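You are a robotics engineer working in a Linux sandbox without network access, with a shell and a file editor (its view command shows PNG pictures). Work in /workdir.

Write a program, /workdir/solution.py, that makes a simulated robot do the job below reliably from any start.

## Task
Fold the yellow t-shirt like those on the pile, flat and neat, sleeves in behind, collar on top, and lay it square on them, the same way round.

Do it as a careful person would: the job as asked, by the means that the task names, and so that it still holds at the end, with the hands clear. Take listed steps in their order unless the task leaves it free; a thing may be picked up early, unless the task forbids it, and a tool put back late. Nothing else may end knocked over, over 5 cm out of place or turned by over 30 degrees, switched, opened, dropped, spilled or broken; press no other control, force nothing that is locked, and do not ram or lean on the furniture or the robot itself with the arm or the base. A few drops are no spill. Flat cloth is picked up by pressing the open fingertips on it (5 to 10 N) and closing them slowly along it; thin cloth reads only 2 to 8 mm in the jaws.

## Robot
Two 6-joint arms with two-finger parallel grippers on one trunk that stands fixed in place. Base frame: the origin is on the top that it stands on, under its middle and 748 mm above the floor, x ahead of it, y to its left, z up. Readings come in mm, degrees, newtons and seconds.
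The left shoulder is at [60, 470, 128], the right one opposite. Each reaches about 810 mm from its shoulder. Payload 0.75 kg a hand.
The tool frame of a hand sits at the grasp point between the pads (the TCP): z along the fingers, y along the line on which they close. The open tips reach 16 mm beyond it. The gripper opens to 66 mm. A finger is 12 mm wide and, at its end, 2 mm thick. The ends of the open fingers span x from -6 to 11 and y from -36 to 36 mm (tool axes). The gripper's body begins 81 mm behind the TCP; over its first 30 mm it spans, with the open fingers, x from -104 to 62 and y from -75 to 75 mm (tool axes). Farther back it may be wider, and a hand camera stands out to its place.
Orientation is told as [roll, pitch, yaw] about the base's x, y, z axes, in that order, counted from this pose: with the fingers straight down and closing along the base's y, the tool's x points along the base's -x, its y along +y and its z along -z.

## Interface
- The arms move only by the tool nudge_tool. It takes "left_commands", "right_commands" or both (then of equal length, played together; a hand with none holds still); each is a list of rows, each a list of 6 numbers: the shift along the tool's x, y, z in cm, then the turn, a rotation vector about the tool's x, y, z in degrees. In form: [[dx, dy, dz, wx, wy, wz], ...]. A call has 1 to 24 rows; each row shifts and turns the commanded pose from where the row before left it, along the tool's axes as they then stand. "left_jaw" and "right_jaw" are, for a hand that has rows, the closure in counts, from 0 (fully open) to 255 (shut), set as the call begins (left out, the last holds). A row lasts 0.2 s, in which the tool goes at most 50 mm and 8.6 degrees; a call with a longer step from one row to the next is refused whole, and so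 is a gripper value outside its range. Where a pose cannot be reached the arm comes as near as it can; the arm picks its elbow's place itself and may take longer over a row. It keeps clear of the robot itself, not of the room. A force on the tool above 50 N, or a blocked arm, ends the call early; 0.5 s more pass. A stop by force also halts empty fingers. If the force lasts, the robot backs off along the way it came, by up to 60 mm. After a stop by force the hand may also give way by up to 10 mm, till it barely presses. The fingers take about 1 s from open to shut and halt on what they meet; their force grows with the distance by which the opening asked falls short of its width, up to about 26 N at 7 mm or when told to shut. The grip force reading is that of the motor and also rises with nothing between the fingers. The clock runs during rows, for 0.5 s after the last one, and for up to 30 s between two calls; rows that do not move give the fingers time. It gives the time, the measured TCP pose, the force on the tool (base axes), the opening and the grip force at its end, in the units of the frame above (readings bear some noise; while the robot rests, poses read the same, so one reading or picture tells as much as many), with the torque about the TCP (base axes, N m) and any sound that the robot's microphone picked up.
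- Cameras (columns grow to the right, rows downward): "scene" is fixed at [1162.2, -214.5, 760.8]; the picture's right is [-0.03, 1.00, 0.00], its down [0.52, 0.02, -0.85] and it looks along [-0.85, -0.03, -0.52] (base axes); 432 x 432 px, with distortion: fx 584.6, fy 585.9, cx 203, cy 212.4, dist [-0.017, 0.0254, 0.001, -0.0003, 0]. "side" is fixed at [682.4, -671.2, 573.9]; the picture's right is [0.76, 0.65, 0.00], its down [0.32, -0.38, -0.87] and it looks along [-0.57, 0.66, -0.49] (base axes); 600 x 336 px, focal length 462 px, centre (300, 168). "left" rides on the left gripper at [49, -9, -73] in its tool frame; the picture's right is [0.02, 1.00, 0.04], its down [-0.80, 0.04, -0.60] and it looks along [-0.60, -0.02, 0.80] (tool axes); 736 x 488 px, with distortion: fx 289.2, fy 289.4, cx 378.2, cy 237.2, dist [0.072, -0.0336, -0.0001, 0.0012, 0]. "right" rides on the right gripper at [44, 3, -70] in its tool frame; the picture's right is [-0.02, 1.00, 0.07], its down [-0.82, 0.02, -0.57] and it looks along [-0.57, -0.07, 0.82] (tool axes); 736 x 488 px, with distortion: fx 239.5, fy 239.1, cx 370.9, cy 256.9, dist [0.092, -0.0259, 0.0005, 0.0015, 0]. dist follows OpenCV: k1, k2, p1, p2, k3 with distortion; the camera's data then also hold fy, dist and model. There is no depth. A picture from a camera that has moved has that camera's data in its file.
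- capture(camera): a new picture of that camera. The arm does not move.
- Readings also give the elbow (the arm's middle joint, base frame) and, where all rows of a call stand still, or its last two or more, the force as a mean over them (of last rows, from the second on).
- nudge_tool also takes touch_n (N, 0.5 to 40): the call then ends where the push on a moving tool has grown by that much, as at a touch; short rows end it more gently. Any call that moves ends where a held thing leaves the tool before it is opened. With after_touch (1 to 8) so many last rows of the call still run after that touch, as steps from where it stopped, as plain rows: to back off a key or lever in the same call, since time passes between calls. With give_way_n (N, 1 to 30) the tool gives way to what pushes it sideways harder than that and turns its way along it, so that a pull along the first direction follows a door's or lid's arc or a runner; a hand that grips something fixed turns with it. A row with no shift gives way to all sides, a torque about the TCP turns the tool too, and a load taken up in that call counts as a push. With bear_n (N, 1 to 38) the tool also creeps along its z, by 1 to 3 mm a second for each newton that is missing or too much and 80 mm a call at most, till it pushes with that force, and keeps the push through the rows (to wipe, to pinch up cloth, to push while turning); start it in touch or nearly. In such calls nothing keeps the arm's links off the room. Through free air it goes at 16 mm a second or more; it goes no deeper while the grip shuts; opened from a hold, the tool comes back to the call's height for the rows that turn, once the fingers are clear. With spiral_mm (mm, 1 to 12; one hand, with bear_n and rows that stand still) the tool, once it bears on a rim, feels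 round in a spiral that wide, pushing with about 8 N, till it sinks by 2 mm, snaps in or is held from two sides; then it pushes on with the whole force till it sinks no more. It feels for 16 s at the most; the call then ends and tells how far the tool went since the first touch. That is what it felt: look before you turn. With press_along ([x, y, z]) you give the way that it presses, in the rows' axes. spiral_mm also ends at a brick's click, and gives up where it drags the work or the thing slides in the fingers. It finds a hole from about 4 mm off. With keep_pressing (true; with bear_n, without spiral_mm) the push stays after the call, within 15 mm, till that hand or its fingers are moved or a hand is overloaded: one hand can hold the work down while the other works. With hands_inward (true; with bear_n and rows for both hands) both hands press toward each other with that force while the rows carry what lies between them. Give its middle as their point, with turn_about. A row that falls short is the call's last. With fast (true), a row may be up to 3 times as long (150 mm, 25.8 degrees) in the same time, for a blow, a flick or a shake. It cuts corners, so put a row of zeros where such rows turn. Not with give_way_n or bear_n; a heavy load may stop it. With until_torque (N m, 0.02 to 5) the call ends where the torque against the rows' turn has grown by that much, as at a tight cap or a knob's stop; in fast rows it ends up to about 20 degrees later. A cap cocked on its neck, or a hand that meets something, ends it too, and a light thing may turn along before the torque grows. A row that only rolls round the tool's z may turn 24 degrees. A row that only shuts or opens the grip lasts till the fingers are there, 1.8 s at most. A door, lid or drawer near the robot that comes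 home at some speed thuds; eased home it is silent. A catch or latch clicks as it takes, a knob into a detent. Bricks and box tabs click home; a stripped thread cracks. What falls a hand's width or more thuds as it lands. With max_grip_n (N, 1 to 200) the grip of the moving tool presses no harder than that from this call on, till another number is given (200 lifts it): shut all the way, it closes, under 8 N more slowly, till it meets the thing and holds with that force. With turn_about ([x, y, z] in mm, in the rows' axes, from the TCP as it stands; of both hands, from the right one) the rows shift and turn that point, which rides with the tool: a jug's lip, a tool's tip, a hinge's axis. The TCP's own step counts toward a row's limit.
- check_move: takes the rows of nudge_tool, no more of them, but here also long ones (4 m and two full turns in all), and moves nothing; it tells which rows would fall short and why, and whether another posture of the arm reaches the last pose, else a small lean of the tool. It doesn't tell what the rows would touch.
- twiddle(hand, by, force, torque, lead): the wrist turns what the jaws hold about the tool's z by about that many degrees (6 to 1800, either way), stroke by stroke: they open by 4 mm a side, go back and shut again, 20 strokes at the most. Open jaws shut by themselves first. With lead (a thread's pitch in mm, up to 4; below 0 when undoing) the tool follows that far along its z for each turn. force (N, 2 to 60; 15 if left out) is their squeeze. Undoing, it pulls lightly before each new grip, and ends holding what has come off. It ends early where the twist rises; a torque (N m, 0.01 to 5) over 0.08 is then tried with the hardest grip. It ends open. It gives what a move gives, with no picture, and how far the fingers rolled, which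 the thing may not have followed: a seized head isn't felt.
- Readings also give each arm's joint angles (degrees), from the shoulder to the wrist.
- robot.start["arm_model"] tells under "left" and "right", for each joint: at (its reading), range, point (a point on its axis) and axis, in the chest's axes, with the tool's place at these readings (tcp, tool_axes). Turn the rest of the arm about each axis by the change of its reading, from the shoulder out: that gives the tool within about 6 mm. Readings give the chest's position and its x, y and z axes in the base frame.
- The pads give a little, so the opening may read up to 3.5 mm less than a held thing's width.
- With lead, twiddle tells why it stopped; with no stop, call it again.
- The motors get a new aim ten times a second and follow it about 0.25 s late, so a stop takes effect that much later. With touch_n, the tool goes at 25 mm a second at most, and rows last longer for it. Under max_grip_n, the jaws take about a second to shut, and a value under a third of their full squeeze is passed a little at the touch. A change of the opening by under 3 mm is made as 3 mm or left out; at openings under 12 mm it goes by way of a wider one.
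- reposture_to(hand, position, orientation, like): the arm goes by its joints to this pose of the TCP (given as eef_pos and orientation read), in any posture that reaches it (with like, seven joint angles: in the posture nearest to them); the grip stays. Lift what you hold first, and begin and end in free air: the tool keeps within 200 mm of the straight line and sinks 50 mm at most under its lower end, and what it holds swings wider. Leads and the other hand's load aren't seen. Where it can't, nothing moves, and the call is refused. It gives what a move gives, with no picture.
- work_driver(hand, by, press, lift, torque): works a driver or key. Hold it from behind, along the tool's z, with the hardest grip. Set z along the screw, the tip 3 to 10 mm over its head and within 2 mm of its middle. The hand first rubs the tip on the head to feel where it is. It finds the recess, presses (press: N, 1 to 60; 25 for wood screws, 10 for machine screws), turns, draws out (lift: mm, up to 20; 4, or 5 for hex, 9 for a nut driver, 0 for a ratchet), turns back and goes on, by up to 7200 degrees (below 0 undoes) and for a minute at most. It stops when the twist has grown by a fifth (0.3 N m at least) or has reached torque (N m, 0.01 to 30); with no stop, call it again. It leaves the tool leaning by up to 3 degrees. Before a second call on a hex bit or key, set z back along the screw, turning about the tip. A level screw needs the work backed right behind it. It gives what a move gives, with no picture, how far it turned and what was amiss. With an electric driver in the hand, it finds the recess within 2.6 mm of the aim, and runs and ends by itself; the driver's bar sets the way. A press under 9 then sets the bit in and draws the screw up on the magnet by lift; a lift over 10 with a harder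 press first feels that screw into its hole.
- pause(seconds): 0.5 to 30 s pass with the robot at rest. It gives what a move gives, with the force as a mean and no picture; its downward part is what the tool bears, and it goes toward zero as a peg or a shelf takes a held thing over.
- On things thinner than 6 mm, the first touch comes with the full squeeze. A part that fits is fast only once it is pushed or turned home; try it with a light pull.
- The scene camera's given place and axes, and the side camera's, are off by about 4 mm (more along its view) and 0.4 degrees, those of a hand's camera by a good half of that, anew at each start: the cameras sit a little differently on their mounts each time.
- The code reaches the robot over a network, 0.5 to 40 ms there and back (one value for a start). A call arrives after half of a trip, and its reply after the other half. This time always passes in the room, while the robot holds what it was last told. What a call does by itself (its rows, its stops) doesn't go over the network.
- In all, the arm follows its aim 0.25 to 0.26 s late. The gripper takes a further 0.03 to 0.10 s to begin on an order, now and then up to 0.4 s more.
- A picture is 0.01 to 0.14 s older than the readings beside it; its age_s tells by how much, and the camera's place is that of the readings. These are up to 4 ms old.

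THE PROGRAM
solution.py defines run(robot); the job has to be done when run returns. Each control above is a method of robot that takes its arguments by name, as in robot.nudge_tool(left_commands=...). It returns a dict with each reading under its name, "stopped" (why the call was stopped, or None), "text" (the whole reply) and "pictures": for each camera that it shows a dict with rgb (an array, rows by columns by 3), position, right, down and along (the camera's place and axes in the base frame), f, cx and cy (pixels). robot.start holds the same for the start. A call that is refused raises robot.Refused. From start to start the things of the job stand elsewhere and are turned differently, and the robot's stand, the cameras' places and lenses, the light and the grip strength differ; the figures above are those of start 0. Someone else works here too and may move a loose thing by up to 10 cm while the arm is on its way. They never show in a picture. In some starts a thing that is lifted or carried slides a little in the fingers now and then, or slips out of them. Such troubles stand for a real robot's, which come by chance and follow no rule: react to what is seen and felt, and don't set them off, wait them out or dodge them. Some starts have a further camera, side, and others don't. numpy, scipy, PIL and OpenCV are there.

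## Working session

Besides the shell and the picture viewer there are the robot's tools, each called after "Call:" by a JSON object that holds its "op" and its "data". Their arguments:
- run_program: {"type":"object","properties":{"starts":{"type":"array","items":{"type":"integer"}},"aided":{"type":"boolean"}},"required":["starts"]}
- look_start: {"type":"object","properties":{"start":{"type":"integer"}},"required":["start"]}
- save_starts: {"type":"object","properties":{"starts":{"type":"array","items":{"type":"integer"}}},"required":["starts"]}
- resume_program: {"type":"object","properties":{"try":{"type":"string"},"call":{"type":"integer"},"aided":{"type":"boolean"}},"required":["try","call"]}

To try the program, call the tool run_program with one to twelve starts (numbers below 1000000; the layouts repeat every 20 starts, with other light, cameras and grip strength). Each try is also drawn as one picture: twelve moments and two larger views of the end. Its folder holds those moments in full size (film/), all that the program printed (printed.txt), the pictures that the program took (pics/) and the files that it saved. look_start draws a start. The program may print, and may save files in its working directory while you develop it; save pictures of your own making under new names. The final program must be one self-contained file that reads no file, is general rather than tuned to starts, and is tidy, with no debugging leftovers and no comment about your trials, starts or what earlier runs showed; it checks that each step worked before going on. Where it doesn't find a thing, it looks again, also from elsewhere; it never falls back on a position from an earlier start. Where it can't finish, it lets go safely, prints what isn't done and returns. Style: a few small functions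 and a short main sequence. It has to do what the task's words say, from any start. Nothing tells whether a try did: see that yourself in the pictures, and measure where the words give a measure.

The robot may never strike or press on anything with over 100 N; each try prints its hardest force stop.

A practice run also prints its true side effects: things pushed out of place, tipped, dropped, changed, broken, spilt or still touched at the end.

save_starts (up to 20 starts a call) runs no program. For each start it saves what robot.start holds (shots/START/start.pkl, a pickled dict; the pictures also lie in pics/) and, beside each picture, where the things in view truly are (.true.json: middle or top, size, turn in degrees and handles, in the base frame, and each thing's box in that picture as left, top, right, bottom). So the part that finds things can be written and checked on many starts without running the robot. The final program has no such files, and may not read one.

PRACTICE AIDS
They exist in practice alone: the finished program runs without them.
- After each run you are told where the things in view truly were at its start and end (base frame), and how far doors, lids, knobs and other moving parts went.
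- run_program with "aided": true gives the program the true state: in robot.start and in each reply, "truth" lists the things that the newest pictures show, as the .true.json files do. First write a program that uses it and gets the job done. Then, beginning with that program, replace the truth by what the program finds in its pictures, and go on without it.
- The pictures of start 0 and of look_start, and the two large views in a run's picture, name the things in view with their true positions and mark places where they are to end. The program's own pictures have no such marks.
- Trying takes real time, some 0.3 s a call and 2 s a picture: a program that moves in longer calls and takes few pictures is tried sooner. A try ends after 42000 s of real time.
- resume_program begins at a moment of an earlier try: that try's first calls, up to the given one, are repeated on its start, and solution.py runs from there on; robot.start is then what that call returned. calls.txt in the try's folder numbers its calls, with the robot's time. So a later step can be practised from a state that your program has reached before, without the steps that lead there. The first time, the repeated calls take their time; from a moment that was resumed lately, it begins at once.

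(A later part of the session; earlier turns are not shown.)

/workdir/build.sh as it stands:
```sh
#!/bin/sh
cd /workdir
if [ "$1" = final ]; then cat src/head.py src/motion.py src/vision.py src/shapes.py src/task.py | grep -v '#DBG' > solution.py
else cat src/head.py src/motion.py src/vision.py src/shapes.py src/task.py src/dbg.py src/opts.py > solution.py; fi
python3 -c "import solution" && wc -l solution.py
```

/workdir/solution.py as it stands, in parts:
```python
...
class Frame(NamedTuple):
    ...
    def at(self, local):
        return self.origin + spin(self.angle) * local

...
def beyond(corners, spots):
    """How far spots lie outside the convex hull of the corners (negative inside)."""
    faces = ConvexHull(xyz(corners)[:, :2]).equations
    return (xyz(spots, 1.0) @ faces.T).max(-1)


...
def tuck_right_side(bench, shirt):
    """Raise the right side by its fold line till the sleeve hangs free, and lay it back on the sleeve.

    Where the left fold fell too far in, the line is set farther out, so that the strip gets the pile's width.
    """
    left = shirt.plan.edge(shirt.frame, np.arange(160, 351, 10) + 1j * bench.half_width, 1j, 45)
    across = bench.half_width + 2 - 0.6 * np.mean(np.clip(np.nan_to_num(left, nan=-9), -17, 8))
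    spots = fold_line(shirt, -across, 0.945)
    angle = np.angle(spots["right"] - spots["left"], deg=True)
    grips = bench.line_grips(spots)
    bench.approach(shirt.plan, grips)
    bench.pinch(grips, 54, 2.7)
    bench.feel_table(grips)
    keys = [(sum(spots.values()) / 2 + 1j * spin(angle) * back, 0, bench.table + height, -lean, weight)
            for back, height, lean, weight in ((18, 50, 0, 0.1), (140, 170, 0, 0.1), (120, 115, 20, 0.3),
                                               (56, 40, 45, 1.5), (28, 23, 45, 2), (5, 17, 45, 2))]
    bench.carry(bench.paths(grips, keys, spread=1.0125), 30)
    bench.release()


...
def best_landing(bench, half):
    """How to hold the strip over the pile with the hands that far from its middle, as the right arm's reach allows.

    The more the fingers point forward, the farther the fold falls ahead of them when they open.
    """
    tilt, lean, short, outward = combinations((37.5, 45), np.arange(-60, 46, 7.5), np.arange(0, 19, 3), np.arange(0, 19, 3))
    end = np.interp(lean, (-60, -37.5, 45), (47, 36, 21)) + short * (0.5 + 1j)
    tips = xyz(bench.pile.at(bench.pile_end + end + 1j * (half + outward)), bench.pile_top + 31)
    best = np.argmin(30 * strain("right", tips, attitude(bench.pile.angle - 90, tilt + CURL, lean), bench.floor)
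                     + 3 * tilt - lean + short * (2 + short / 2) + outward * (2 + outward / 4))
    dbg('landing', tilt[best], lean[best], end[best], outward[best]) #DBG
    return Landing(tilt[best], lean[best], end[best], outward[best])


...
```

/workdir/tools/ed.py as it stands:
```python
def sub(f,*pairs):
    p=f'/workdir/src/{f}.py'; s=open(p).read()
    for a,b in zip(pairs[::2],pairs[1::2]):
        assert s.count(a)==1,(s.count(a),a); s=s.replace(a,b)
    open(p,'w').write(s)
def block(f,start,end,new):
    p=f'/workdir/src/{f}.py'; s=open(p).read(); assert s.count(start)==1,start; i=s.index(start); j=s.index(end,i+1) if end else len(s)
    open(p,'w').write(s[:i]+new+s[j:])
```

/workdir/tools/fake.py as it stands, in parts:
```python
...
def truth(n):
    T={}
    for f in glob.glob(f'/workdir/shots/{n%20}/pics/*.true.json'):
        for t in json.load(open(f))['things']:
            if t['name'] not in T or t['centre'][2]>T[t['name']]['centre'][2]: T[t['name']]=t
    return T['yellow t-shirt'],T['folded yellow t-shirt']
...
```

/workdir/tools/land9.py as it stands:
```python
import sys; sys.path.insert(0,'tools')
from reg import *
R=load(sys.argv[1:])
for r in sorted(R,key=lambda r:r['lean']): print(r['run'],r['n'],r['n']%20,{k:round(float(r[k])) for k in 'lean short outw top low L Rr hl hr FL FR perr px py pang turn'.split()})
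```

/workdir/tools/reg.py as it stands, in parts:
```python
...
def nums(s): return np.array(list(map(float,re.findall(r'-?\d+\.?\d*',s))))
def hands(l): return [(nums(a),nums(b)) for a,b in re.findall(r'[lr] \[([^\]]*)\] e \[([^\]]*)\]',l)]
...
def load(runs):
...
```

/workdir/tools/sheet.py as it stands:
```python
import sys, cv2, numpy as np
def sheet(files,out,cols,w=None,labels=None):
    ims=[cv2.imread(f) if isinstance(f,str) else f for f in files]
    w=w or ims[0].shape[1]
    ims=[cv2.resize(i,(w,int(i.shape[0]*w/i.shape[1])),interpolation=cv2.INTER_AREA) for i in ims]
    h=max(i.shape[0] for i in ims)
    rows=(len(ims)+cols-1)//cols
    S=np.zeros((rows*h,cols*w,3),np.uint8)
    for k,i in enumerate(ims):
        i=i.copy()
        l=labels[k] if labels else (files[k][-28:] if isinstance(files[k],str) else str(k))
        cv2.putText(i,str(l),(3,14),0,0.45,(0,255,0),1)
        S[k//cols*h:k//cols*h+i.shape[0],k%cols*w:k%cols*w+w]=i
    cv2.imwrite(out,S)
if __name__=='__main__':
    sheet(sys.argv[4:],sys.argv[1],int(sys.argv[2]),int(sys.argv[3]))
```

```bash
cd /workdir && python3 tools/final.py 060; python3 tools/land9.py 060 | cut -c1-170; for n in 1219 1465 1459; do echo == $n; grep -e '^edges 2' -e '^strip' runs/060_start$n/log.txt; sed -n '/^landing/,$p' runs/060_start$n/log.txt | grep -e '^   T' -e '^END' -B1 | grep -v -e '^--' -e '^print'| cut -c1-200; done
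```

```text
1219 size 177 x 206 vs pile +6 x +16 edges c +19 f -3 l +11 r -4 widths [136.  166.5 165. ] fill 0.79 
1305 size 184 x 215 vs pile +13 x +23 edges c +14 f +9 l +8 r +5 widths [164.5 181.5 156. ] fill 0.85 
1445 size 170 x 205 vs pile +0 x +14 edges c +14 f +0 l +1 r -1 widths [156.5 164.5 154. ] fill 0.86 
1459 size 194 x 211 vs pile +24 x +22 edges c +17 f +4 l +13 r +10 widths [158.5 187.  158.5] fill 0.79 
1463 size 181 x 196 vs pile +5 x +6 edges c +11 f -4 l -1 r +6 widths [174.5 169.5 154. ] fill 0.84 
1465 size 177 x 212 vs pile +7 x +19 edges c +2 f +17 l +7 r +0 widths [164.  170.  152.5] fill 0.87 
1472 size 170 x 211 vs pile -3 x +22 edges c +19 f +3 l -9 r +5 widths [152.5 162.  154. ] fill 0.85 
1479 size 180 x 209 vs pile +8 x +19 edges c +19 f +0 l +11 r -3 widths [146.5 172.  163. ] fill 0.82 
1485 size 174 x 212 vs pile +4 x +17 edges c +10 f +7 l +4 r +0 widths [165. 172. 158.] fill 0.86 
1499 size 177 x 204 vs pile +7 x +15 edges c +14 f +1 l +11 r -3 widths [170.5 172.5 147.5] fill 0.84 
060 1305 5 {'lean': -60, 'short': 3, 'outw': 3, 'top': -4, 'low': 8, 'L': 78, 'Rr': 81, 'hl': 57, 'hr': -55, 'FL': 90, 'FR': 91, 'perr': -7, 'px': 495, 'py': 207, 'pang':
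060 1445 5 {'lean': -60, 'short': 3, 'outw': 3, 'top': -6, 'low': 1, 'L': 76, 'Rr': 88, 'hl': 34, 'hr': -51, 'FL': 86, 'FR': 86, 'perr': -6, 'px': 495, 'py': 206, 'pang':
060 1465 5 {'lean': -60, 'short': 3, 'outw': 3, 'top': -2, 'low': 8, 'L': 77, 'Rr': 80, 'hl': 39, 'hr': -23, 'FL': 91, 'FR': 86, 'perr': -4, 'px': 497, 'py': 205, 'pang':
060 1485 5 {'lean': -60, 'short': 3, 'outw': 3, 'top': 5, 'low': -5, 'L': 79, 'Rr': 77, 'hl': 26, 'hr': -16, 'FL': 88, 'FR': 84, 'perr': -7, 'px': 496, 'py': 208, 'pang':
060 1219 19 {'lean': -52, 'short': 6, 'outw': 3, 'top': 11, 'low': 10, 'L': 80, 'Rr': 58, 'hl': 19, 'hr': -56, 'FL': 96, 'FR': 82, 'perr': -9, 'px': 427, 'py': 276, 'pang
060 1479 19 {'lean': -52, 'short': 6, 'outw': 3, 'top': 30, 'low': 12, 'L': 100, 'Rr': 56, 'hl': 26, 'hr': -17, 'FL': 96, 'FR': 83, 'perr': -3, 'px': 427, 'py': 275, 'pan
060 1499 19 {'lean': -52, 'short': 3, 'outw': 6, 'top': 8, 'low': 4, 'L': 95, 'Rr': 78, 'hl': 25, 'hr': -38, 'FL': 95, 'FR': 83, 'perr': -3, 'px': 425, 'py': 275, 'pang':
060 1459 19 {'lean': -45, 'short': 6, 'outw': 9, 'top': 12, 'low': 16, 'L': 94, 'Rr': 71, 'hl': 35, 'hr': -64, 'FL': 98, 'FR': 96, 'perr': 0, 'px': 427, 'py': 276, 'pang'
060 1472 12 {'lean': -38, 'short': 0, 'outw': 0, 'top': 4, 'low': -10, 'L': 72, 'Rr': 76, 'hl': 11, 'hr': -14, 'FL': 74, 'FR': 90, 'perr': -4, 'px': 371, 'py': 233, 'pang
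060 1463 3 {'lean': -30, 'short': 0, 'outw': 0, 'top': -10, 'low': -4, 'L': 75, 'Rr': 94, 'hl': 48, 'hr': -42, 'FL': 84, 'FR': 89, 'perr': -6, 'px': 406, 'py': 203, 'pang
== 1219
edges 2 (260,-1) [78.5 74.5 72.5] [65.5 69.5 73.5]
strip -8.5 -9.5 -4.5 -0.87
[1075] t226.0 l [337 338 251] e [-7 -2  3] 1 Fz 1.4 w 6.1 | r [329 252 251] e [-2  3 -8] 1 Fz 1.3 w 6.4 | 
   T {own_corners:[[343.0 284.0 73.0] [342.0 340.0 71.0] [329.0 314.0 174.0] [312.0 297.0 154.0]] neck:[282.0 306.0 102.0] top_z:270.0}
[1127] t229.4 l [477 300  87] e [-6 -3  1] 1 Fz 1.5 w 6.1 | r [468 214  87] e [-3  2 -3] 1 Fz 2.0 w 6.4 | 
   T {own_corners:[[359.0 257.0 71.0] [384.0 332.0 67.0] [425.0 282.0 74.0] [419.0 264.0 84.0]] neck:[345.0 269.0 68.0] top_z:106.0}
[1174] t239.4 l [368 311 351] e [ 2 -1 -7] 1 Fz -2.0 w 65.9 | r [ 330 -520  280] e [ 4  2 -4] 1 Fz 2.0 w 65.9 | 
END {centre:[(-9,6)] corners:[(70,77) (-77,69) (-84,-53) (100,-52)] own_corners:[(68,23) (52,-55) (5,-11) (10,8)] neck:[(83,11)]} 56 0.22 pile (1,-10) 20
END {centre:[(-10,6)] corners:[(70,80) (-80,73) (-88,-52) (101,-58)] own_corners:[(69,19) (53,-56) (5,-12) (11,8)] neck:[(89,10)]} 48 0.24 pile (-1,-9) 17
== 1465
edges 2 (266,-0) [74.5 74.5 77.5] [71.5 75.5 78.5]
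strip -5.5 -4.5 0.50 -0.30
[982] t229.7 l [401 255 246] e [-4 -3  5] 1 Fz 1.2 w 6.2 | r [407 169 246] e [-3  2 -3] 2 Fz 1.5 w 6.4 | 
   T {own_corners:[[426.0 184.0 62.0] [410.0 237.0 64.0] [389.0 165.0 176.0] [404.0 265.0 157.0]] neck:[382.0 210.0 104.0] top_z:271.0}
[1038] t232.9 l [543 241  82] e [-1 -5  5] 1 Fz 2.6 w 6.0 | r [548 155  82] e [-3  0 -5] 1 Fz 3.8 w 6.4 | 
   T {own_corners:[[431.0 160.0 58.0] [432.0 225.0 69.0] [491.0 148.0 73.0] [491.0 246.0 65.0]] neck:[419.0 199.0 59.0] top_z:104.0}
[1088] t243.1 l [406 260 334] e [0 2 0] 1 Fz -3.2 w 65.9 | r [ 330 -520  280] e [ 5 -1 -3] 1 Fz 1.7 w 65.9 | 
END {centre:[(-17,5)] corners:[(77,-77) (81,76) (-80,72) (-99,-64)] own_corners:[(69,40) (67,-24) (9,54) (8,-44)] neck:[(81,3)]} 56 0.24 pile (1,-4) 17
END {centre:[(-19,6)] corners:[(75,-80) (82,76) (-95,77) (-111,-61)] own_corners:[(71,39) (67,-23) (10,55) (6,-45)] neck:[(82,3)]} 40 0.26 pile (1,-4) 14
== 1459
edges 2 (264,-1) [76.5 77.5 80.5] [71.5 75.5 80.5]
strip -4.5 -4.5 -2.5 -0.62
[954] t220.7 l [339 343 250] e [-4 -2  2] 1 Fz 1.3 w 6.2 | r [330 251 250] e [-2  4 -9] 1 Fz 0.6 w 6.2 | 
   T {own_corners:[[333.0 282.0 72.0] [373.0 352.0 70.0] [318.0 272.0 152.0] [351.0 339.0 147.0]] neck:[327.0 312.0 95.0] top_z:270.0}
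[1018] t224.2 l [482 300  86] e [-5 -3  0] 1 Fz 3.0 w 6.2 | r [473 207  86] e [-4  3 -3] 1 Fz 1.1 w 6.2 | 
   T {own_corners:[[359.0 251.0 72.0] [382.0 344.0 72.0] [401.0 231.0 81.0] [410.0 304.0 65.0]] neck:[337.0 271.0 62.0] top_z:107.0}
[1065] t234.6 l [368 311 350] e [ 2 -1 -8] 1 Fz -2.0 w 66.0 | r [ 330 -520  280] e [ 4  1 -2] 1 Fz 0.6 w 66.0 | 
END {centre:[(-10,6)] corners:[(80,-73) (77,92) (-83,83) (-74,-62)] own_corners:[(65,32) (58,-64) (20,45) (22,-29)] neck:[(90,17)]} 53 0.27 pile (0,-4) 17
END {centre:[(-11,9)] corners:[(83,-71) (79,94) (-92,87) (-84,-56)] own_corners:[(68,35) (58,-64) (22,48) (21,-26)] neck:[(95,19)]} 53 0.29 pile (-0,-0) 0
```

View /workdir/view/b.png

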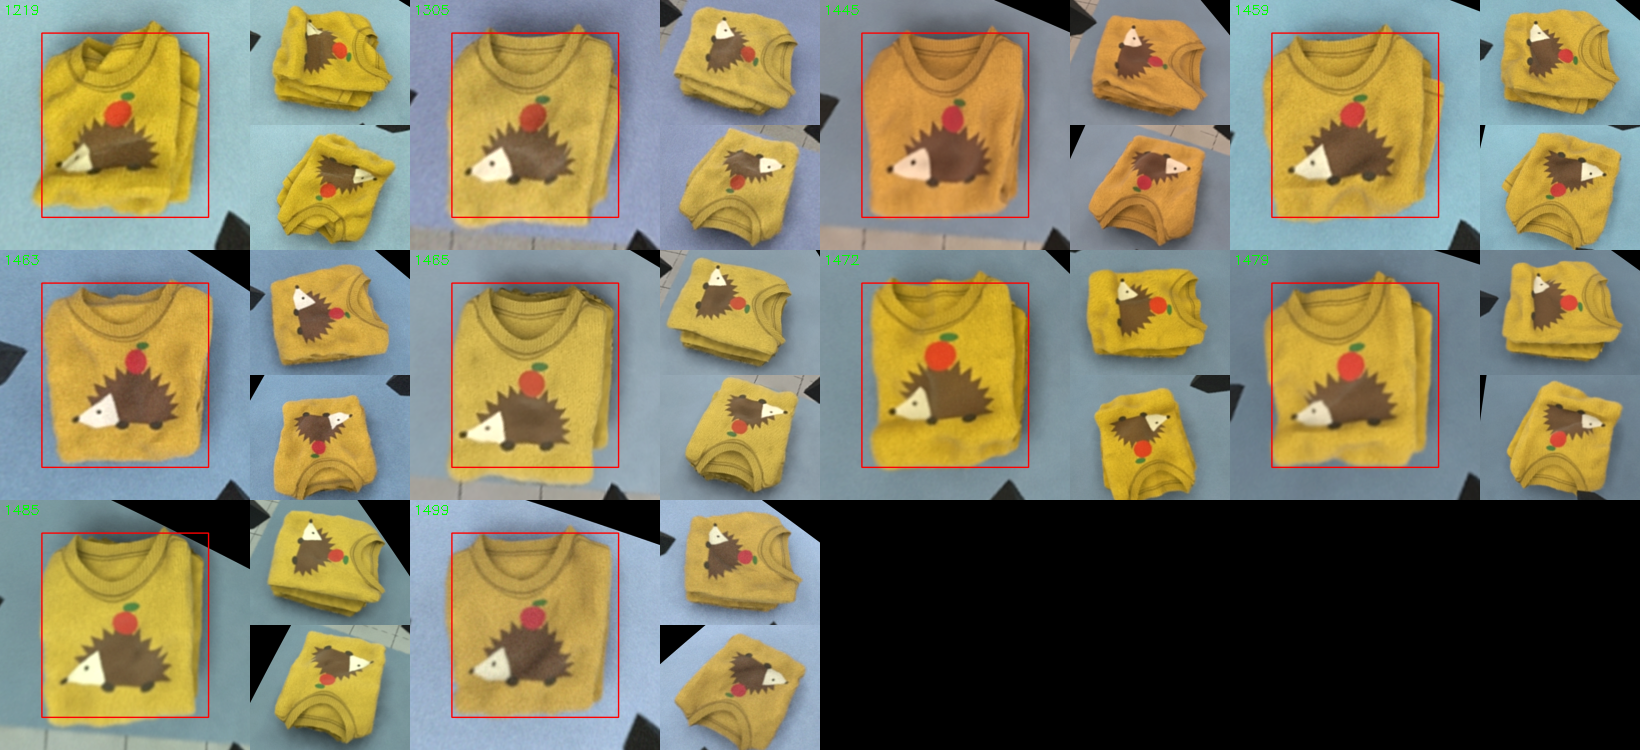

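```bash
cd /workdir && sed -n '40,58p' src/dbg.py; python3 - <<'E'
import sys; sys.path.insert(0,'tools')
from fake import truth
print(truth(0)[:2])
from reg import *
for run in '032 033 036 055 059 060'.split():
    R=load([run]); g=lambda f:'%.0f±%.0f'%(np.mean([f(r) for r in R]),np.std([f(r) for r in R]))
    print(run,len(R),'true corner width',g(lambda r:r['L']+r['Rr']),'top',g(lambda r:r['wt']),'low',g(lambda r:r['wl']),'picture',g(lambda r:r['FL']+r['FR']),'strip sh',g(lambda r:r['shw']),'mid',g(lambda r:r['midw']),'L',g(lambda r:r['L']),'R',g(lambda r:r['Rr']))
R=load('032 033 036 055 059 060'.split())
print(sorted((round(r['L']+r['Rr']),round(r['FL']+r['FR'])) for r in R))
E
```

```text
def dbg_truth(bench):
    p=bench.pile
    T=bench.robot.capture(camera='left').get('truth',[]) if 'truth' in bench.robot.start else []
    P=sorted([t for t in T if t['name'].startswith('folded')],key=lambda t:-t['centre'][2]); F=Frame(complex(*P[0]['centre'][:2]),P[0]['yaw']+90) if P else Frame(p.at(303),p.angle)
    for t in T:
        if t['name'].startswith('yellow'): dbg('END',{k:[F.local(complex(*c[:2])) for c in np.reshape(t[k],(-1,3))] for k in('centre','corners','own_corners','neck')},round(t['top_z']-bench.table-62),t['lies_open'],'pile',F.local(p.at(303)),round(t['centre'][2]-P[0]['centre'][2]-10) if P else 0)
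def dbg_end(bench):
    p=bench.pile; z=bench.pile_top+22
    views=bench.look('left',p.at(300),z,[(0,0,380)])
    L=np.arange(440,165,-.5)[:,None]+1j*np.arange(135,-135,-.5); im=dbg_warp(views,bench.arms.errors,xyz(p.at(L),z))
    cv2.polylines(im,[np.int32(2*np.c_[135-FOLDED.imag,440-FOLDED.real])],True,(0,0,255),2); cv2.imwrite('end_top.png',im)
    for k,(h,off) in enumerate((('left',-280j),('right',-80+300j))):
        v=bench.look(h,p.at(300),z,[(off*spin(p.angle),0,340)])[0]; eye,ax=v.pose(bench.arms.errors)
        d=xyz(p.at(300),z-15)-eye; r=np.cross(d,[0,0,1]); r/=np.linalg.norm(r); u=np.cross(d,r); u/=np.linalg.norm(u)
        g=np.arange(-150,150,.6); cv2.imwrite(f'end_side{k}.png',dbg_warp([v],bench.arms.errors,eye+d+g[None,:,None]*r+g[50:-50,None,None]*u))
def dbg_start(bench):
    o=OPTS.get(round(float(np.dot(bench.robot.start['pictures']['scene']['position'],[1,7,31])),1),{})
    V.update(BASE); V.update(o); dbg('VAR',' '.join(f'{k}{v}' for k,v in o.items() if np.isscalar(v)))
V={}
({'name': 'yellow t-shirt', 'centre': [254.0, -188.0, -5.0], 'corners': [[56.0, -33.0, -7.0], [45.0, -334.0, -6.0], [369.0, -393.0, -7.0], [368.0, 31.0, -6.0]], 'top_z': 25.0, 'own_corners': [[56.0, -33.0, -7.0], [45.0, -334.0, -6.0], [375.0, -382.0, -7.0], [368.0, 31.0, -6.0]], 'lies_open': 0.99, 'neck': [427.0, -204.0, -4.0], 'box': [160, 199, 411, 336]}, {'name': 'folded yellow t-shirt', 'centre': [339.0, 184.0, 42.0], 'size': [180.0, 199.0, 20.0], 'yaw': 88.0, 'tilt': 0, 'foot_top_z': [32.0, 52.0], 'box': [388, 158, 490, 213]})
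032 12 true corner width 170±8 top 169±9 low 145±10 picture 176±5 strip sh 158±6 mid 151±6 L 89±6 R 82±8
033 12 true corner width 190±9 top 190±10 low 157±6 picture 191±8 strip sh 175±4 mid 162±4 L 95±5 R 95±8
036 12 true corner width 179±10 top 178±11 low 150±8 picture 183±8 strip sh 164±5 mid 157±7 L 88±7 R 91±9
055 10 true corner width 165±12 top 162±14 low 137±10 picture 175±8 strip sh 157±8 mid 147±5 L 85±8 R 80±11
059 8 true corner width 170±11 top 170±11 low 145±7 picture 178±11 strip sh 161±4 mid 153±4 L 84±9 R 86±6
060 10 true corner width 158±10 top 154±13 low 138±6 picture 177±7 strip sh 160±4 mid 153±3 L 83±9 R 76±11
[(138, 179), (148, 164), (153, 163), (154, 173), (155, 174), (156, 172), (156, 180), (157, 170), (157, 176), (158, 169), (158, 176), (159, 178), (159, 182), (161, 178), (163, 167), (163, 178), (164, 170), (164, 172), (164, 176), (164, 182), (165, 168), (165, 194), (166, 163), (166, 173), (166, 175), (167, 179), (168, 182), (169, 173), (169, 175), (170, 177), (172, 172), (172, 182), (172, 186), (173, 173), (173, 178), (174, 180), (175, 168), (175, 178), (175, 180), (176, 177), (176, 182), (177, 175), (178, 181), (178, 191), (179, 183), (180, 176), (182, 178), (183, 176), (185, 194), (186, 188), (187, 192), (187, 192), (187, 194), (191, 184), (191, 197), (192, 186), (192, 190), (192, 196), (193, 192), (195, 190), (198, 191), (201, 200), (204, 198), (205, 206)]
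```

```bash
cd /workdir && python3 - <<'E'
exec(open('tools/ed.py').read())
sub('task',"+ 3 * tilt - lean + short * (2 + short / 2) + outward * (2 + outward / 4))","+ 3 * tilt - lean + 15 * short + 3 * outward)",
"(47, 36, 21)","(46, 35, 21)",
"across = bench.half_width + 2 - 0.6","across = bench.half_width + 2.5 - 0.6")
E
./build.sh final; OMP_NUM_THREADS=1 python3 tools/fake.py 19 | tail -1; cp solution.py /tmp/solution_061.py; cp -r src /tmp/src_061; grep -c -i -e dbg -e truth solution.py
```

```text
1016 solution.py
19 clock 230.8 cpu 11
0
```

Call:
{"op": "run_program", "data": {"starts": [1500,1501,1502,1503,1504,1505,1506,1508,1509,1510,1511,1512]}}

```text
start 1500: the program ran to its end; ended at 290 s after 118 calls; force stops 0; side effects: none; picture: runs/061_start1500/film.png
truly, at the start (base frame, mm): yellow t-shirt middle [254.0, -188.0, -5.0], its own corners (two of the hem, then the upper outer ends) [[56.0, -33.0, -7.0], [45.0, -334.0, -6.0], [375.0, -382.0, -7.0], [368.0, 31.0, -6.0]], the middle of its top edge [427.0, -204.0, -4.0], 99% lying open; folded yellow t-shirt middle [339.0, 184.0, 42.0], turned 88.0 degrees; folded yellow t-shirt middle [338.0, 179.0, 22.0], turned 89.0 degrees; folded yellow t-shirt middle [343.0, 185.0, 1.0], turned 86.0 degrees
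truly, at the end (base frame, mm): yellow t-shirt middle [342.0, 190.0, 66.0], its own corners (two of the hem, then the upper outer ends) [[267.0, 190.0, 67.0], [258.0, 202.0, 59.0], [284.0, 150.0, 71.0], [297.0, 214.0, 76.0]], the middle of its top edge [251.0, 193.0, 56.0], 27% lying open; folded yellow t-shirt middle [339.0, 184.0, 42.0], turned 88.0 degrees; folded yellow t-shirt middle [338.0, 179.0, 22.0], turned 89.0 degrees; folded yellow t-shirt middle [343.0, 185.0, 1.0], turned 86.0 degrees

start 1501: the program ran to its end; ended at 279 s after 115 calls; force stops 0; side effects: none; picture: runs/061_start1501/film.png
truly, at the start (base frame, mm): yellow t-shirt middle [353.0, -143.0, -6.0], its own corners (two of the hem, then the upper outer ends) [[99.0, -159.0, -7.0], [292.0, -390.0, -6.0], [578.0, -255.0, -5.0], [282.0, 98.0, -5.0]], the middle of its top edge [491.0, -27.0, -7.0], 100% lying open; folded yellow t-shirt middle [168.0, 196.0, 42.0], turned 132.0 degrees; folded yellow t-shirt middle [171.0, 190.0, 22.0], turned 133.0 degrees; folded yellow t-shirt middle [170.0, 200.0, 1.0], turned 131.0 degrees
truly, at the end (base frame, mm): yellow t-shirt middle [177.0, 200.0, 65.0], its own corners (two of the hem, then the upper outer ends) [[147.0, 106.0, 58.0], [102.0, 172.0, 56.0], [167.0, 141.0, 70.0], [124.0, 188.0, 60.0]], the middle of its top edge [107.0, 132.0, 55.0], 28% lying open; folded yellow t-shirt middle [168.0, 196.0, 42.0], turned 132.0 degrees; folded yellow t-shirt middle [171.0, 190.0, 22.0], turned 133.0 degrees; folded yellow t-shirt middle [170.0, 200.0, 1.0], turned 131.0 degrees

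start 1502: the program ran to its end; ended at 292 s after 118 calls; force stops 0; side effects: none; picture: runs/061_start1502/film.png
truly, at the start (base frame, mm): yellow t-shirt middle [296.0, -193.0, -6.0], its own corners (two of the hem, then the upper outer ends) [[84.0, -54.0, -8.0], [106.0, -355.0, -7.0], [421.0, -405.0, -8.0], [403.0, 23.0, -8.0]], the middle of its top edge [429.0, -216.0, -8.0], 96% lying open; folded yellow t-shirt middle [211.0, 198.0, 41.0], turned 96.0 degrees; folded yellow t-shirt middle [211.0, 192.0, 20.0], turned 97.0 degrees; folded yellow t-shirt middle [215.0, 200.0, 0.0], turned 94.0 degrees
truly, at the end (base frame, mm): yellow t-shirt middle [207.0, 197.0, 64.0], its own corners (two of the hem, then the upper outer ends) [[138.0, 157.0, 62.0], [119.0, 231.0, 56.0], [158.0, 185.0, 68.0], [153.0, 200.0, 56.0]], the middle of its top edge [115.0, 188.0, 53.0], 28% lying open; folded yellow t-shirt middle [211.0, 198.0, 41.0], turned 96.0 degrees; folded yellow t-shirt middle [211.0, 192.0, 20.0], turned 97.0 degrees; folded yellow t-shirt middle [215.0, 200.0, 0.0], turned 94.0 degrees

start 1503: the program ran to its end; ended at 295 s after 119 calls; force stops 0; side effects: none; picture: runs/061_start1503/film.png
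truly, at the start (base frame, mm): yellow t-shirt middle [398.0, -200.0, -2.0], its own corners (two of the hem, then the upper outer ends) [[205.0, -37.0, -3.0], [185.0, -337.0, -3.0], [486.0, -435.0, -2.0], [508.0, 21.0, 7.0]], the middle of its top edge [575.0, -209.0, -3.0], 100% lying open; folded yellow t-shirt middle [408.0, 197.0, 46.0], turned 96.0 degrees; folded yellow t-shirt middle [408.0, 188.0, 26.0], turned 97.0 degrees; folded yellow t-shirt middle [412.0, 195.0, 5.0], turned 95.0 degrees; price stand middle [94.0, 330.0, 51.0], turned 21.0 degrees
truly, at the end (base frame, mm): yellow t-shirt middle [410.0, 203.0, 71.0], its own corners (two of the hem, then the upper outer ends) [[331.0, 148.0, 63.0], [331.0, 223.0, 61.0], [368.0, 151.0, 78.0], [373.0, 264.0, 70.0]], the middle of its top edge [321.0, 178.0, 58.0], 25% lying open; folded yellow t-shirt middle [408.0, 197.0, 46.0], turned 96.0 degrees; folded yellow t-shirt middle [408.0, 188.0, 26.0], turned 97.0 degrees; price stand middle [94.0, 330.0, 51.0], turned 21.0 degrees; folded yellow t-shirt middle [412.0, 195.0, 5.0], turned 95.0 degrees

start 1504: the program ran to its end; ended at 295 s after 119 calls; force stops 0; side effects: none; picture: runs/061_start1504/film.png
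truly, at the start (base frame, mm): yellow t-shirt middle [292.0, -186.0, -2.0], its own corners (two of the hem, then the upper outer ends) [[78.0, -48.0, -3.0], [96.0, -348.0, -2.0], [407.0, -410.0, -1.0], [379.0, 50.0, -1.0]], the middle of its top edge [472.0, -175.0, -3.0], 100% lying open; folded yellow t-shirt middle [223.0, 193.0, 46.0], turned 81.0 degrees; folded yellow t-shirt middle [223.0, 188.0, 26.0], turned 82.0 degrees; folded yellow t-shirt middle [230.0, 194.0, 6.0], turned 79.0 degrees
truly, at the end (base frame, mm): yellow t-shirt middle [226.0, 193.0, 70.0], its own corners (two of the hem, then the upper outer ends) [[140.0, 205.0, 63.0], [145.0, 237.0, 64.0], [190.0, 156.0, 72.0], [199.0, 239.0, 75.0]], the middle of its top edge [134.0, 196.0, 64.0], 26% lying open; folded yellow t-shirt middle [223.0, 193.0, 46.0], turned 81.0 degrees; folded yellow t-shirt middle [223.0, 188.0, 26.0], turned 82.0 degrees; folded yellow t-shirt middle [230.0, 194.0, 6.0], turned 79.0 degrees

start 1505: the program ran to its end; ended at 275 s after 110 calls; force stops 0; side effects: none; picture: runs/061_start1505/film.png
truly, at the start (base frame, mm): yellow t-shirt middle [420.0, -193.0, -3.0], its own corners (two of the hem, then the upper outer ends) [[228.0, -34.0, -4.0], [209.0, -333.0, -4.0], [435.0, -291.0, 16.0], [540.0, 23.0, -4.0]], the middle of its top edge [599.0, -213.0, -4.0], 98% lying open; folded yellow t-shirt middle [498.0, 201.0, 45.0], turned 91.0 degrees; folded yellow t-shirt middle [497.0, 193.0, 24.0], turned 92.0 degrees; folded yellow t-shirt middle [502.0, 200.0, 4.0], turned 89.0 degrees; price stand middle [112.0, 328.0, 50.0], turned 26.0 degrees
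truly, at the end (base frame, mm): yellow t-shirt middle [513.0, 198.0, 69.0], its own corners (two of the hem, then the upper outer ends) [[429.0, 155.0, 64.0], [435.0, 235.0, 61.0], [467.0, 152.0, 81.0], [491.0, 235.0, 66.0]], the middle of its top edge [408.0, 185.0, 56.0], 28% lying open; price stand middle [112.0, 328.0, 50.0], turned 26.0 degrees; folded yellow t-shirt middle [498.0, 201.0, 45.0], turned 91.0 degrees; folded yellow t-shirt middle [497.0, 193.0, 24.0], turned 92.0 degrees; folded yellow t-shirt middle [502.0, 200.0, 4.0], turned 89.0 degrees

start 1506: the program ran to its end; ended at 284 s after 119 calls; force stops 0; side effects: none; picture: runs/061_start1506/film.png
truly, at the start (base frame, mm): yellow t-shirt middle [303.0, -195.0, -1.0], its own corners (two of the hem, then the upper outer ends) [[90.0, -56.0, -1.0], [106.0, -356.0, -1.0], [416.0, -420.0, 0.0], [391.0, 40.0, 0.0]], the middle of its top edge [483.0, -186.0, -1.0], 100% lying open; folded yellow t-shirt middle [245.0, 167.0, 48.0], turned 73.0 degrees; folded yellow t-shirt middle [246.0, 164.0, 27.0], turned 74.0 degrees; folded yellow t-shirt middle [253.0, 168.0, 7.0], turned 71.0 degrees
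truly, at the end (base frame, mm): yellow t-shirt middle [259.0, 166.0, 72.0], its own corners (two of the hem, then the upper outer ends) [[180.0, 80.0, 67.0], [204.0, 251.0, 62.0], [198.0, 161.0, 64.0], [245.0, 193.0, 63.0]], the middle of its top edge [159.0, 176.0, 59.0], 30% lying open; folded yellow t-shirt middle [244.0, 168.0, 48.0], turned 73.0 degrees; folded yellow t-shirt middle [245.0, 164.0, 27.0], turned 74.0 degrees; folded yellow t-shirt middle [252.0, 168.0, 7.0], turned 72.0 degrees

start 1508: the program ran to its end; ended at 314 s after 133 calls; force stops 0; side effects: none; picture: runs/061_start1508/film.png
truly, at the start (base frame, mm): yellow t-shirt middle [348.0, -135.0, -5.0], its own corners (two of the hem, then the upper outer ends) [[98.0, -148.0, -6.0], [291.0, -372.0, -6.0], [576.0, -232.0, -6.0], [280.0, -76.0, 6.0]], the middle of its top edge [480.0, -8.0, -6.0], 94% lying open; folded yellow t-shirt middle [154.0, 187.0, 43.0], turned 118.0 degrees; folded yellow t-shirt middle [156.0, 183.0, 22.0], turned 119.0 degrees; folded yellow t-shirt middle [159.0, 192.0, 2.0], turned 117.0 degrees
truly, at the end (base frame, mm): yellow t-shirt middle [160.0, 201.0, 66.0], its own corners (two of the hem, then the upper outer ends) [[99.0, 125.0, 60.0], [82.0, 159.0, 62.0], [143.0, 145.0, 74.0], [105.0, 243.0, 60.0]], the middle of its top edge [66.0, 181.0, 64.0], 26% lying open; folded yellow t-shirt middle [154.0, 187.0, 43.0], turned 118.0 degrees; folded yellow t-shirt middle [156.0, 183.0, 22.0], turned 119.0 degrees; folded yellow t-shirt middle [159.0, 192.0, 2.0], turned 117.0 degrees

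start 1509: the program ran to its end; ended at 267 s after 112 calls; force stops 0; side effects: none; picture: runs/061_start1509/film.png
truly, at the start (base frame, mm): yellow t-shirt middle [267.0, -215.0, -6.0], its own corners (two of the hem, then the upper outer ends) [[81.0, -43.0, -6.0], [47.0, -342.0, -5.0], [343.0, -456.0, -5.0], [394.0, 2.0, -5.0]], the middle of its top edge [447.0, -236.0, -6.0], 100% lying open; folded yellow t-shirt middle [347.0, 152.0, 43.0], turned 84.0 degrees; folded yellow t-shirt middle [345.0, 146.0, 22.0], turned 86.0 degrees; folded yellow t-shirt middle [351.0, 153.0, 2.0], turned 83.0 degrees
truly, at the end (base frame, mm): yellow t-shirt middle [348.0, 151.0, 67.0], its own corners (two of the hem, then the upper outer ends) [[259.0, 128.0, 58.0], [274.0, 170.0, 61.0], [298.0, 121.0, 73.0], [315.0, 204.0, 71.0]], the middle of its top edge [251.0, 138.0, 58.0], 25% lying open; folded yellow t-shirt middle [347.0, 152.0, 43.0], turned 84.0 degrees; folded yellow t-shirt middle [345.0, 146.0, 22.0], turned 86.0 degrees; folded yellow t-shirt middle [351.0, 153.0, 2.0], turned 83.0 degrees

start 1510: the program ran to its end; ended at 311 s after 131 calls; force stops 0; side effects: none; picture: runs/061_start1510/film.png
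truly, at the start (base frame, mm): yellow t-shirt middle [246.0, -187.0, -5.0], its own corners (two of the hem, then the upper outer ends) [[123.0, -175.0, 16.0], [41.0, -335.0, -5.0], [348.0, -411.0, -7.0], [339.0, 48.0, -6.0]], the middle of its top edge [424.0, -180.0, -7.0], 97% lying open; folded yellow t-shirt middle [263.0, 188.0, 42.0], turned 58.0 degrees; folded yellow t-shirt middle [265.0, 183.0, 22.0], turned 59.0 degrees; folded yellow t-shirt middle [273.0, 183.0, 1.0], turned 56.0 degrees
truly, at the end (base frame, mm): yellow t-shirt middle [264.0, 191.0, 66.0], its own corners (two of the hem, then the upper outer ends) [[209.0, 218.0, 54.0], [211.0, 237.0, 59.0], [200.0, 223.0, 60.0], [241.0, 241.0, 69.0]], the middle of its top edge [184.0, 235.0, 58.0], 27% lying open; folded yellow t-shirt middle [263.0, 188.0, 42.0], turned 58.0 degrees; folded yellow t-shirt middle [265.0, 183.0, 22.0], turned 59.0 degrees; folded yellow t-shirt middle [273.0, 183.0, 1.0], turned 56.0 degrees

start 1511: the program ran to its end; ended at 294 s after 117 calls; force stops 0; side effects: none; picture: runs/061_start1511/film.png
truly, at the start (base frame, mm): yellow t-shirt middle [269.0, -163.0, 1.0], its own corners (two of the hem, then the upper outer ends) [[57.0, -32.0, 0.0], [79.0, -332.0, 0.0], [334.0, -273.0, 31.0], [358.0, 67.0, 0.0]], the middle of its top edge [450.0, -158.0, 0.0], 97% lying open; folded yellow t-shirt middle [298.0, 231.0, 49.0], turned 82.0 degrees; folded yellow t-shirt middle [298.0, 226.0, 28.0], turned 83.0 degrees; folded yellow t-shirt middle [305.0, 232.0, 8.0], turned 80.0 degrees
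truly, at the end (base frame, mm): yellow t-shirt middle [302.0, 227.0, 70.0], its own corners (two of the hem, then the upper outer ends) [[219.0, 233.0, 67.0], [222.0, 268.0, 64.0], [250.0, 174.0, 74.0], [274.0, 277.0, 69.0]], the middle of its top edge [212.0, 238.0, 62.0], 25% lying open; folded yellow t-shirt middle [299.0, 231.0, 49.0], turned 82.0 degrees; folded yellow t-shirt middle [298.0, 226.0, 28.0], turned 83.0 degrees; folded yellow t-shirt middle [305.0, 232.0, 8.0], turned 80.0 degrees

start 1512: the program ran to its end; ended at 293 s after 121 calls; force stops 0; side effects: none; picture: runs/061_start1512/film.png
truly, at the start (base frame, mm): yellow t-shirt middle [408.0, -163.0, -6.0], its own corners (two of the hem, then the upper outer ends) [[188.0, -36.0, -8.0], [222.0, -335.0, -7.0], [525.0, -357.0, -3.0], [484.0, 76.0, -7.0]], the middle of its top edge [587.0, -145.0, -8.0], 100% lying open; folded yellow t-shirt middle [376.0, 230.0, 41.0], turned 102.0 degrees; folded yellow t-shirt middle [376.0, 222.0, 21.0], turned 103.0 degrees; folded yellow t-shirt middle [380.0, 229.0, 1.0], turned 101.0 degrees
truly, at the end (base frame, mm): yellow t-shirt middle [379.0, 236.0, 66.0], its own corners (two of the hem, then the upper outer ends) [[297.0, 191.0, 56.0], [277.0, 292.0, 61.0], [359.0, 200.0, 66.0], [346.0, 293.0, 65.0]], the middle of its top edge [289.0, 204.0, 57.0], 25% lying open; folded yellow t-shirt middle [380.0, 229.0, 41.0], turned 104.0 degrees; folded yellow t-shirt middle [376.0, 222.0, 21.0], turned 103.0 degrees; folded yellow t-shirt middle [380.0, 229.0, 1.0], turned 101.0 degrees
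```

```bash
cd /workdir && python3 tools/final.py 061
```

```text
1500 size 179 x 197 vs pile +12 x +12 edges c +10 f +2 l +6 r +6 widths [176. 172. 156.] fill 0.85 
1501 size 198 x 201 vs pile +24 x +10 edges c +5 f +4 l +21 r +3 widths [197.5 183.5 137. ] fill 0.81 
1502 size 178 x 199 vs pile +7 x +8 edges c +16 f -8 l +10 r -3 widths [143.5 176.5 157. ] fill 0.83 
1503 size 172 x 202 vs pile -4 x +11 edges c +12 f +0 l -7 r +2 widths [162.5 167.5 147. ] fill 0.86 
1504 size 170 x 199 vs pile +0 x +10 edges c +10 f +0 l +7 r -7 widths [165.5 164.5 148. ] fill 0.83 
1505 size 181 x 220 vs pile +11 x +27 edges c +12 f +15 l +11 r +0 widths [167.5 178.5 160.5] fill 0.84 
1506 size 213 x 204 vs pile +40 x +16 edges c +8 f +8 l +18 r +22 widths [187.5 194.5 159. ] fill 0.78 
1508 size 179 x 198 vs pile +10 x +9 edges c +0 f +9 l -7 r +17 widths [175.5 166.5 136.5] fill 0.83 
1509 size 176 x 207 vs pile +6 x +16 edges c +16 f +0 l +7 r -1 widths [160.  169.5 143.5] fill 0.81 
1510 size 181 x 200 vs pile +10 x +9 edges c +10 f -1 l +6 r +4 widths [179.5 157.5 146.5] fill 0.82 
1511 size 161 x 192 vs pile -5 x +7 edges c +8 f +0 l +0 r -4 widths [153.  156.5 138. ] fill 0.86 
1512 size 171 x 191 vs pile -2 x +2 edges c +12 f -10 l -8 r +6 widths [161. 159. 149.] fill 0.84 
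```

View /workdir/view/b.png

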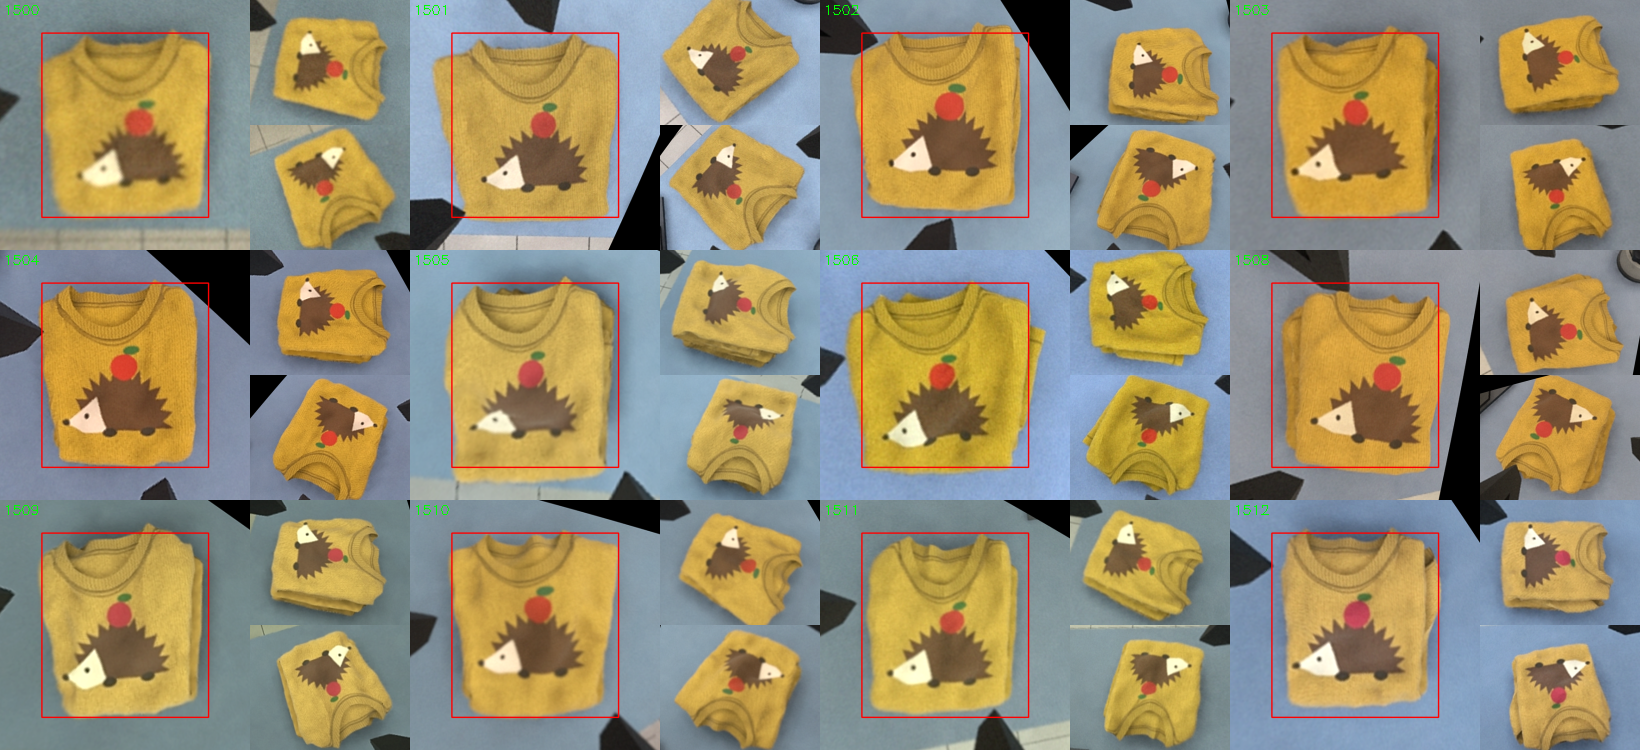

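```bash
cd /workdir && python3 tools/strips.py 1506 1501 1511 1512 1503 1505
```

```text
(no output)
```

View /workdir/view/a.png

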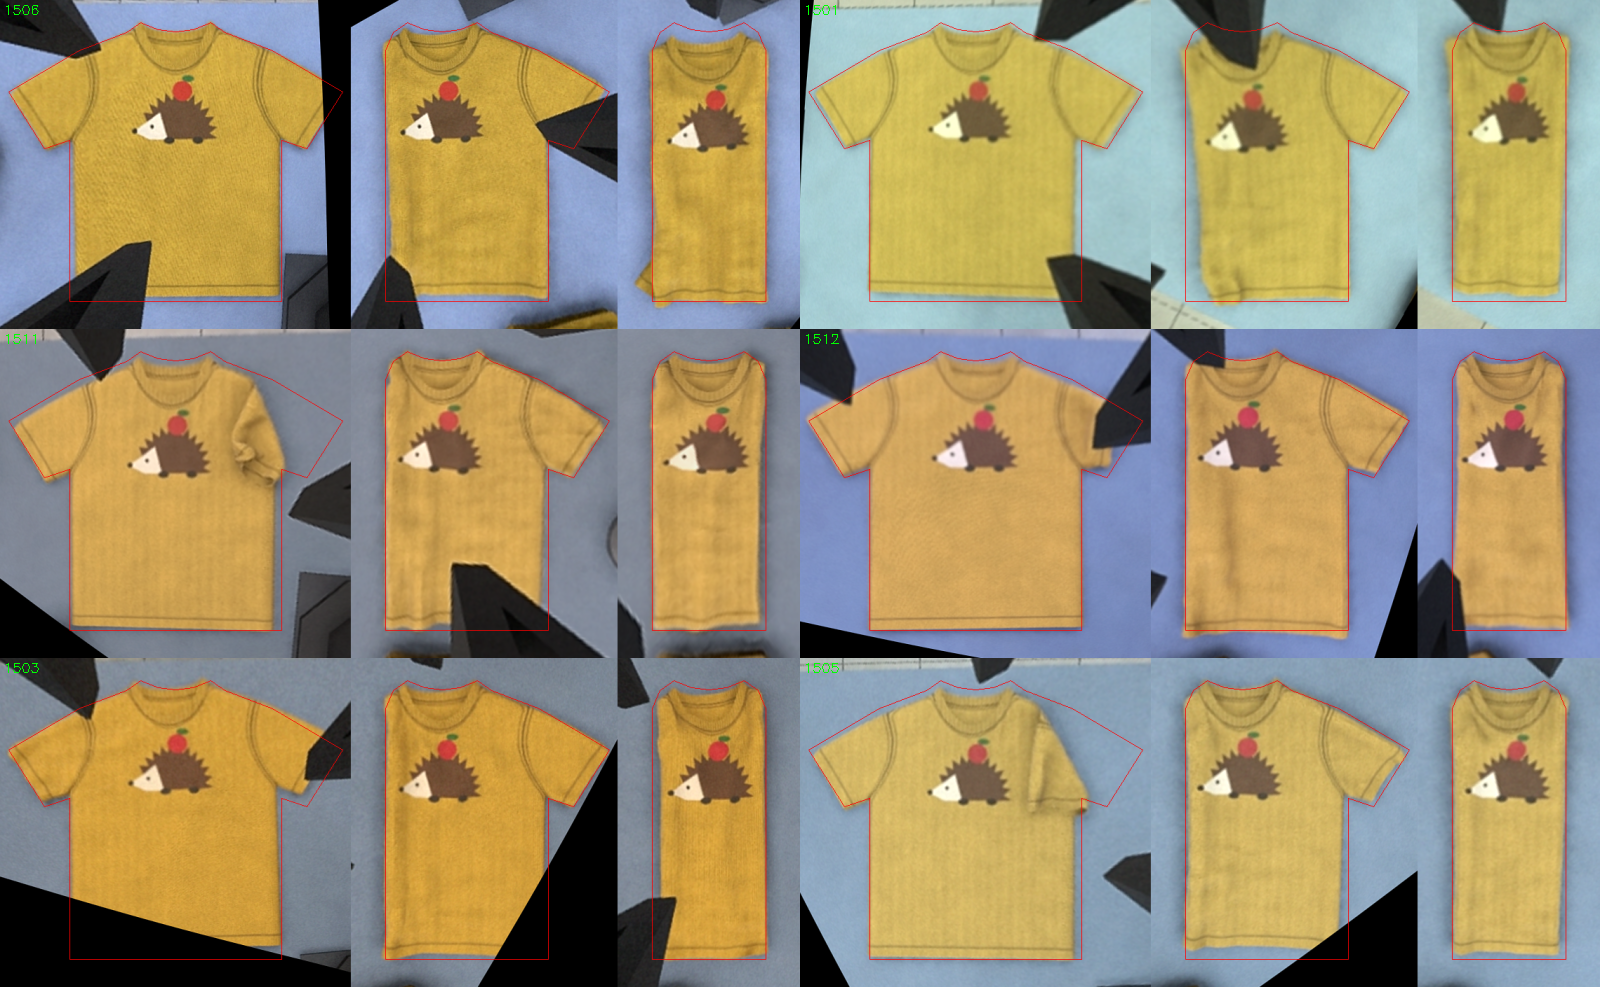

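```bash
cd /workdir && cat > tools/hem1.py <<'E'
import sys; sys.path.insert(0,'tools')
from reg import *
import solution as S
rows=[]
for run in sys.argv[1:]:
  for d in sorted(glob.glob(f'runs/{run}_*')):
    try:
        L=open(d+'/log.txt').read().split('\n'); n=int(d.split('start')[1])
        i0=min(i for i,l in enumerate(L) if l.startswith('place')); it=min(i for i in range(i0,len(L)) if L[i].startswith('   T'))
        (l,el),(r,er)=hands(L[it-1]); c=nums(L[it])[:15].reshape(5,3); q=c[:,0]+1j*c[:,1]; l,r=complex(*l[:2]),complex(*r[:2]); u=(r-l)/abs(r-l)
        pile=nums([x for x in L if x.startswith('pile')][0]); P=S.Frame(complex(*pile[:2]),pile[2])
        track=l-1j*u*np.linspace(0,310,32)-26*u
        i1=min(i for i in range(it+1,len(L)) if L[i].startswith('   T')); (l2,_),(r2,_)=hands(L[i1-1]); c2=nums(L[i1])[:15].reshape(5,3); l2,r2=complex(*l2[:2]),complex(*r2[:2])
        rows.append((n%20,run,n,np.round((q[0]-l)/u),c[0,2],'after2',np.round((complex(*c2[0,:2])-l2)/((r2-l2)/abs(r2-l2))),L[i0],'pile gap %d'%S.beyond(P.at(S.FOLDED),track).min(),'mast %d'%abs(track).min()))
    except Exception as e: pass
for r in sorted(rows,key=lambda r:r[:3]): print(*r)
E
PYTHONPATH=. python3 tools/hem1.py 032 033 036 055 059
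```

```text
Traceback (most recent call last):
  File "/workdir/tools/hem1.py", line 2, in <module>
    from reg import *
  File "/workdir/tools/reg.py", line 1, in <module>
    import sys,glob,re,cv2,numpy as np
ModuleNotFoundError: No module named 'cv2'
```

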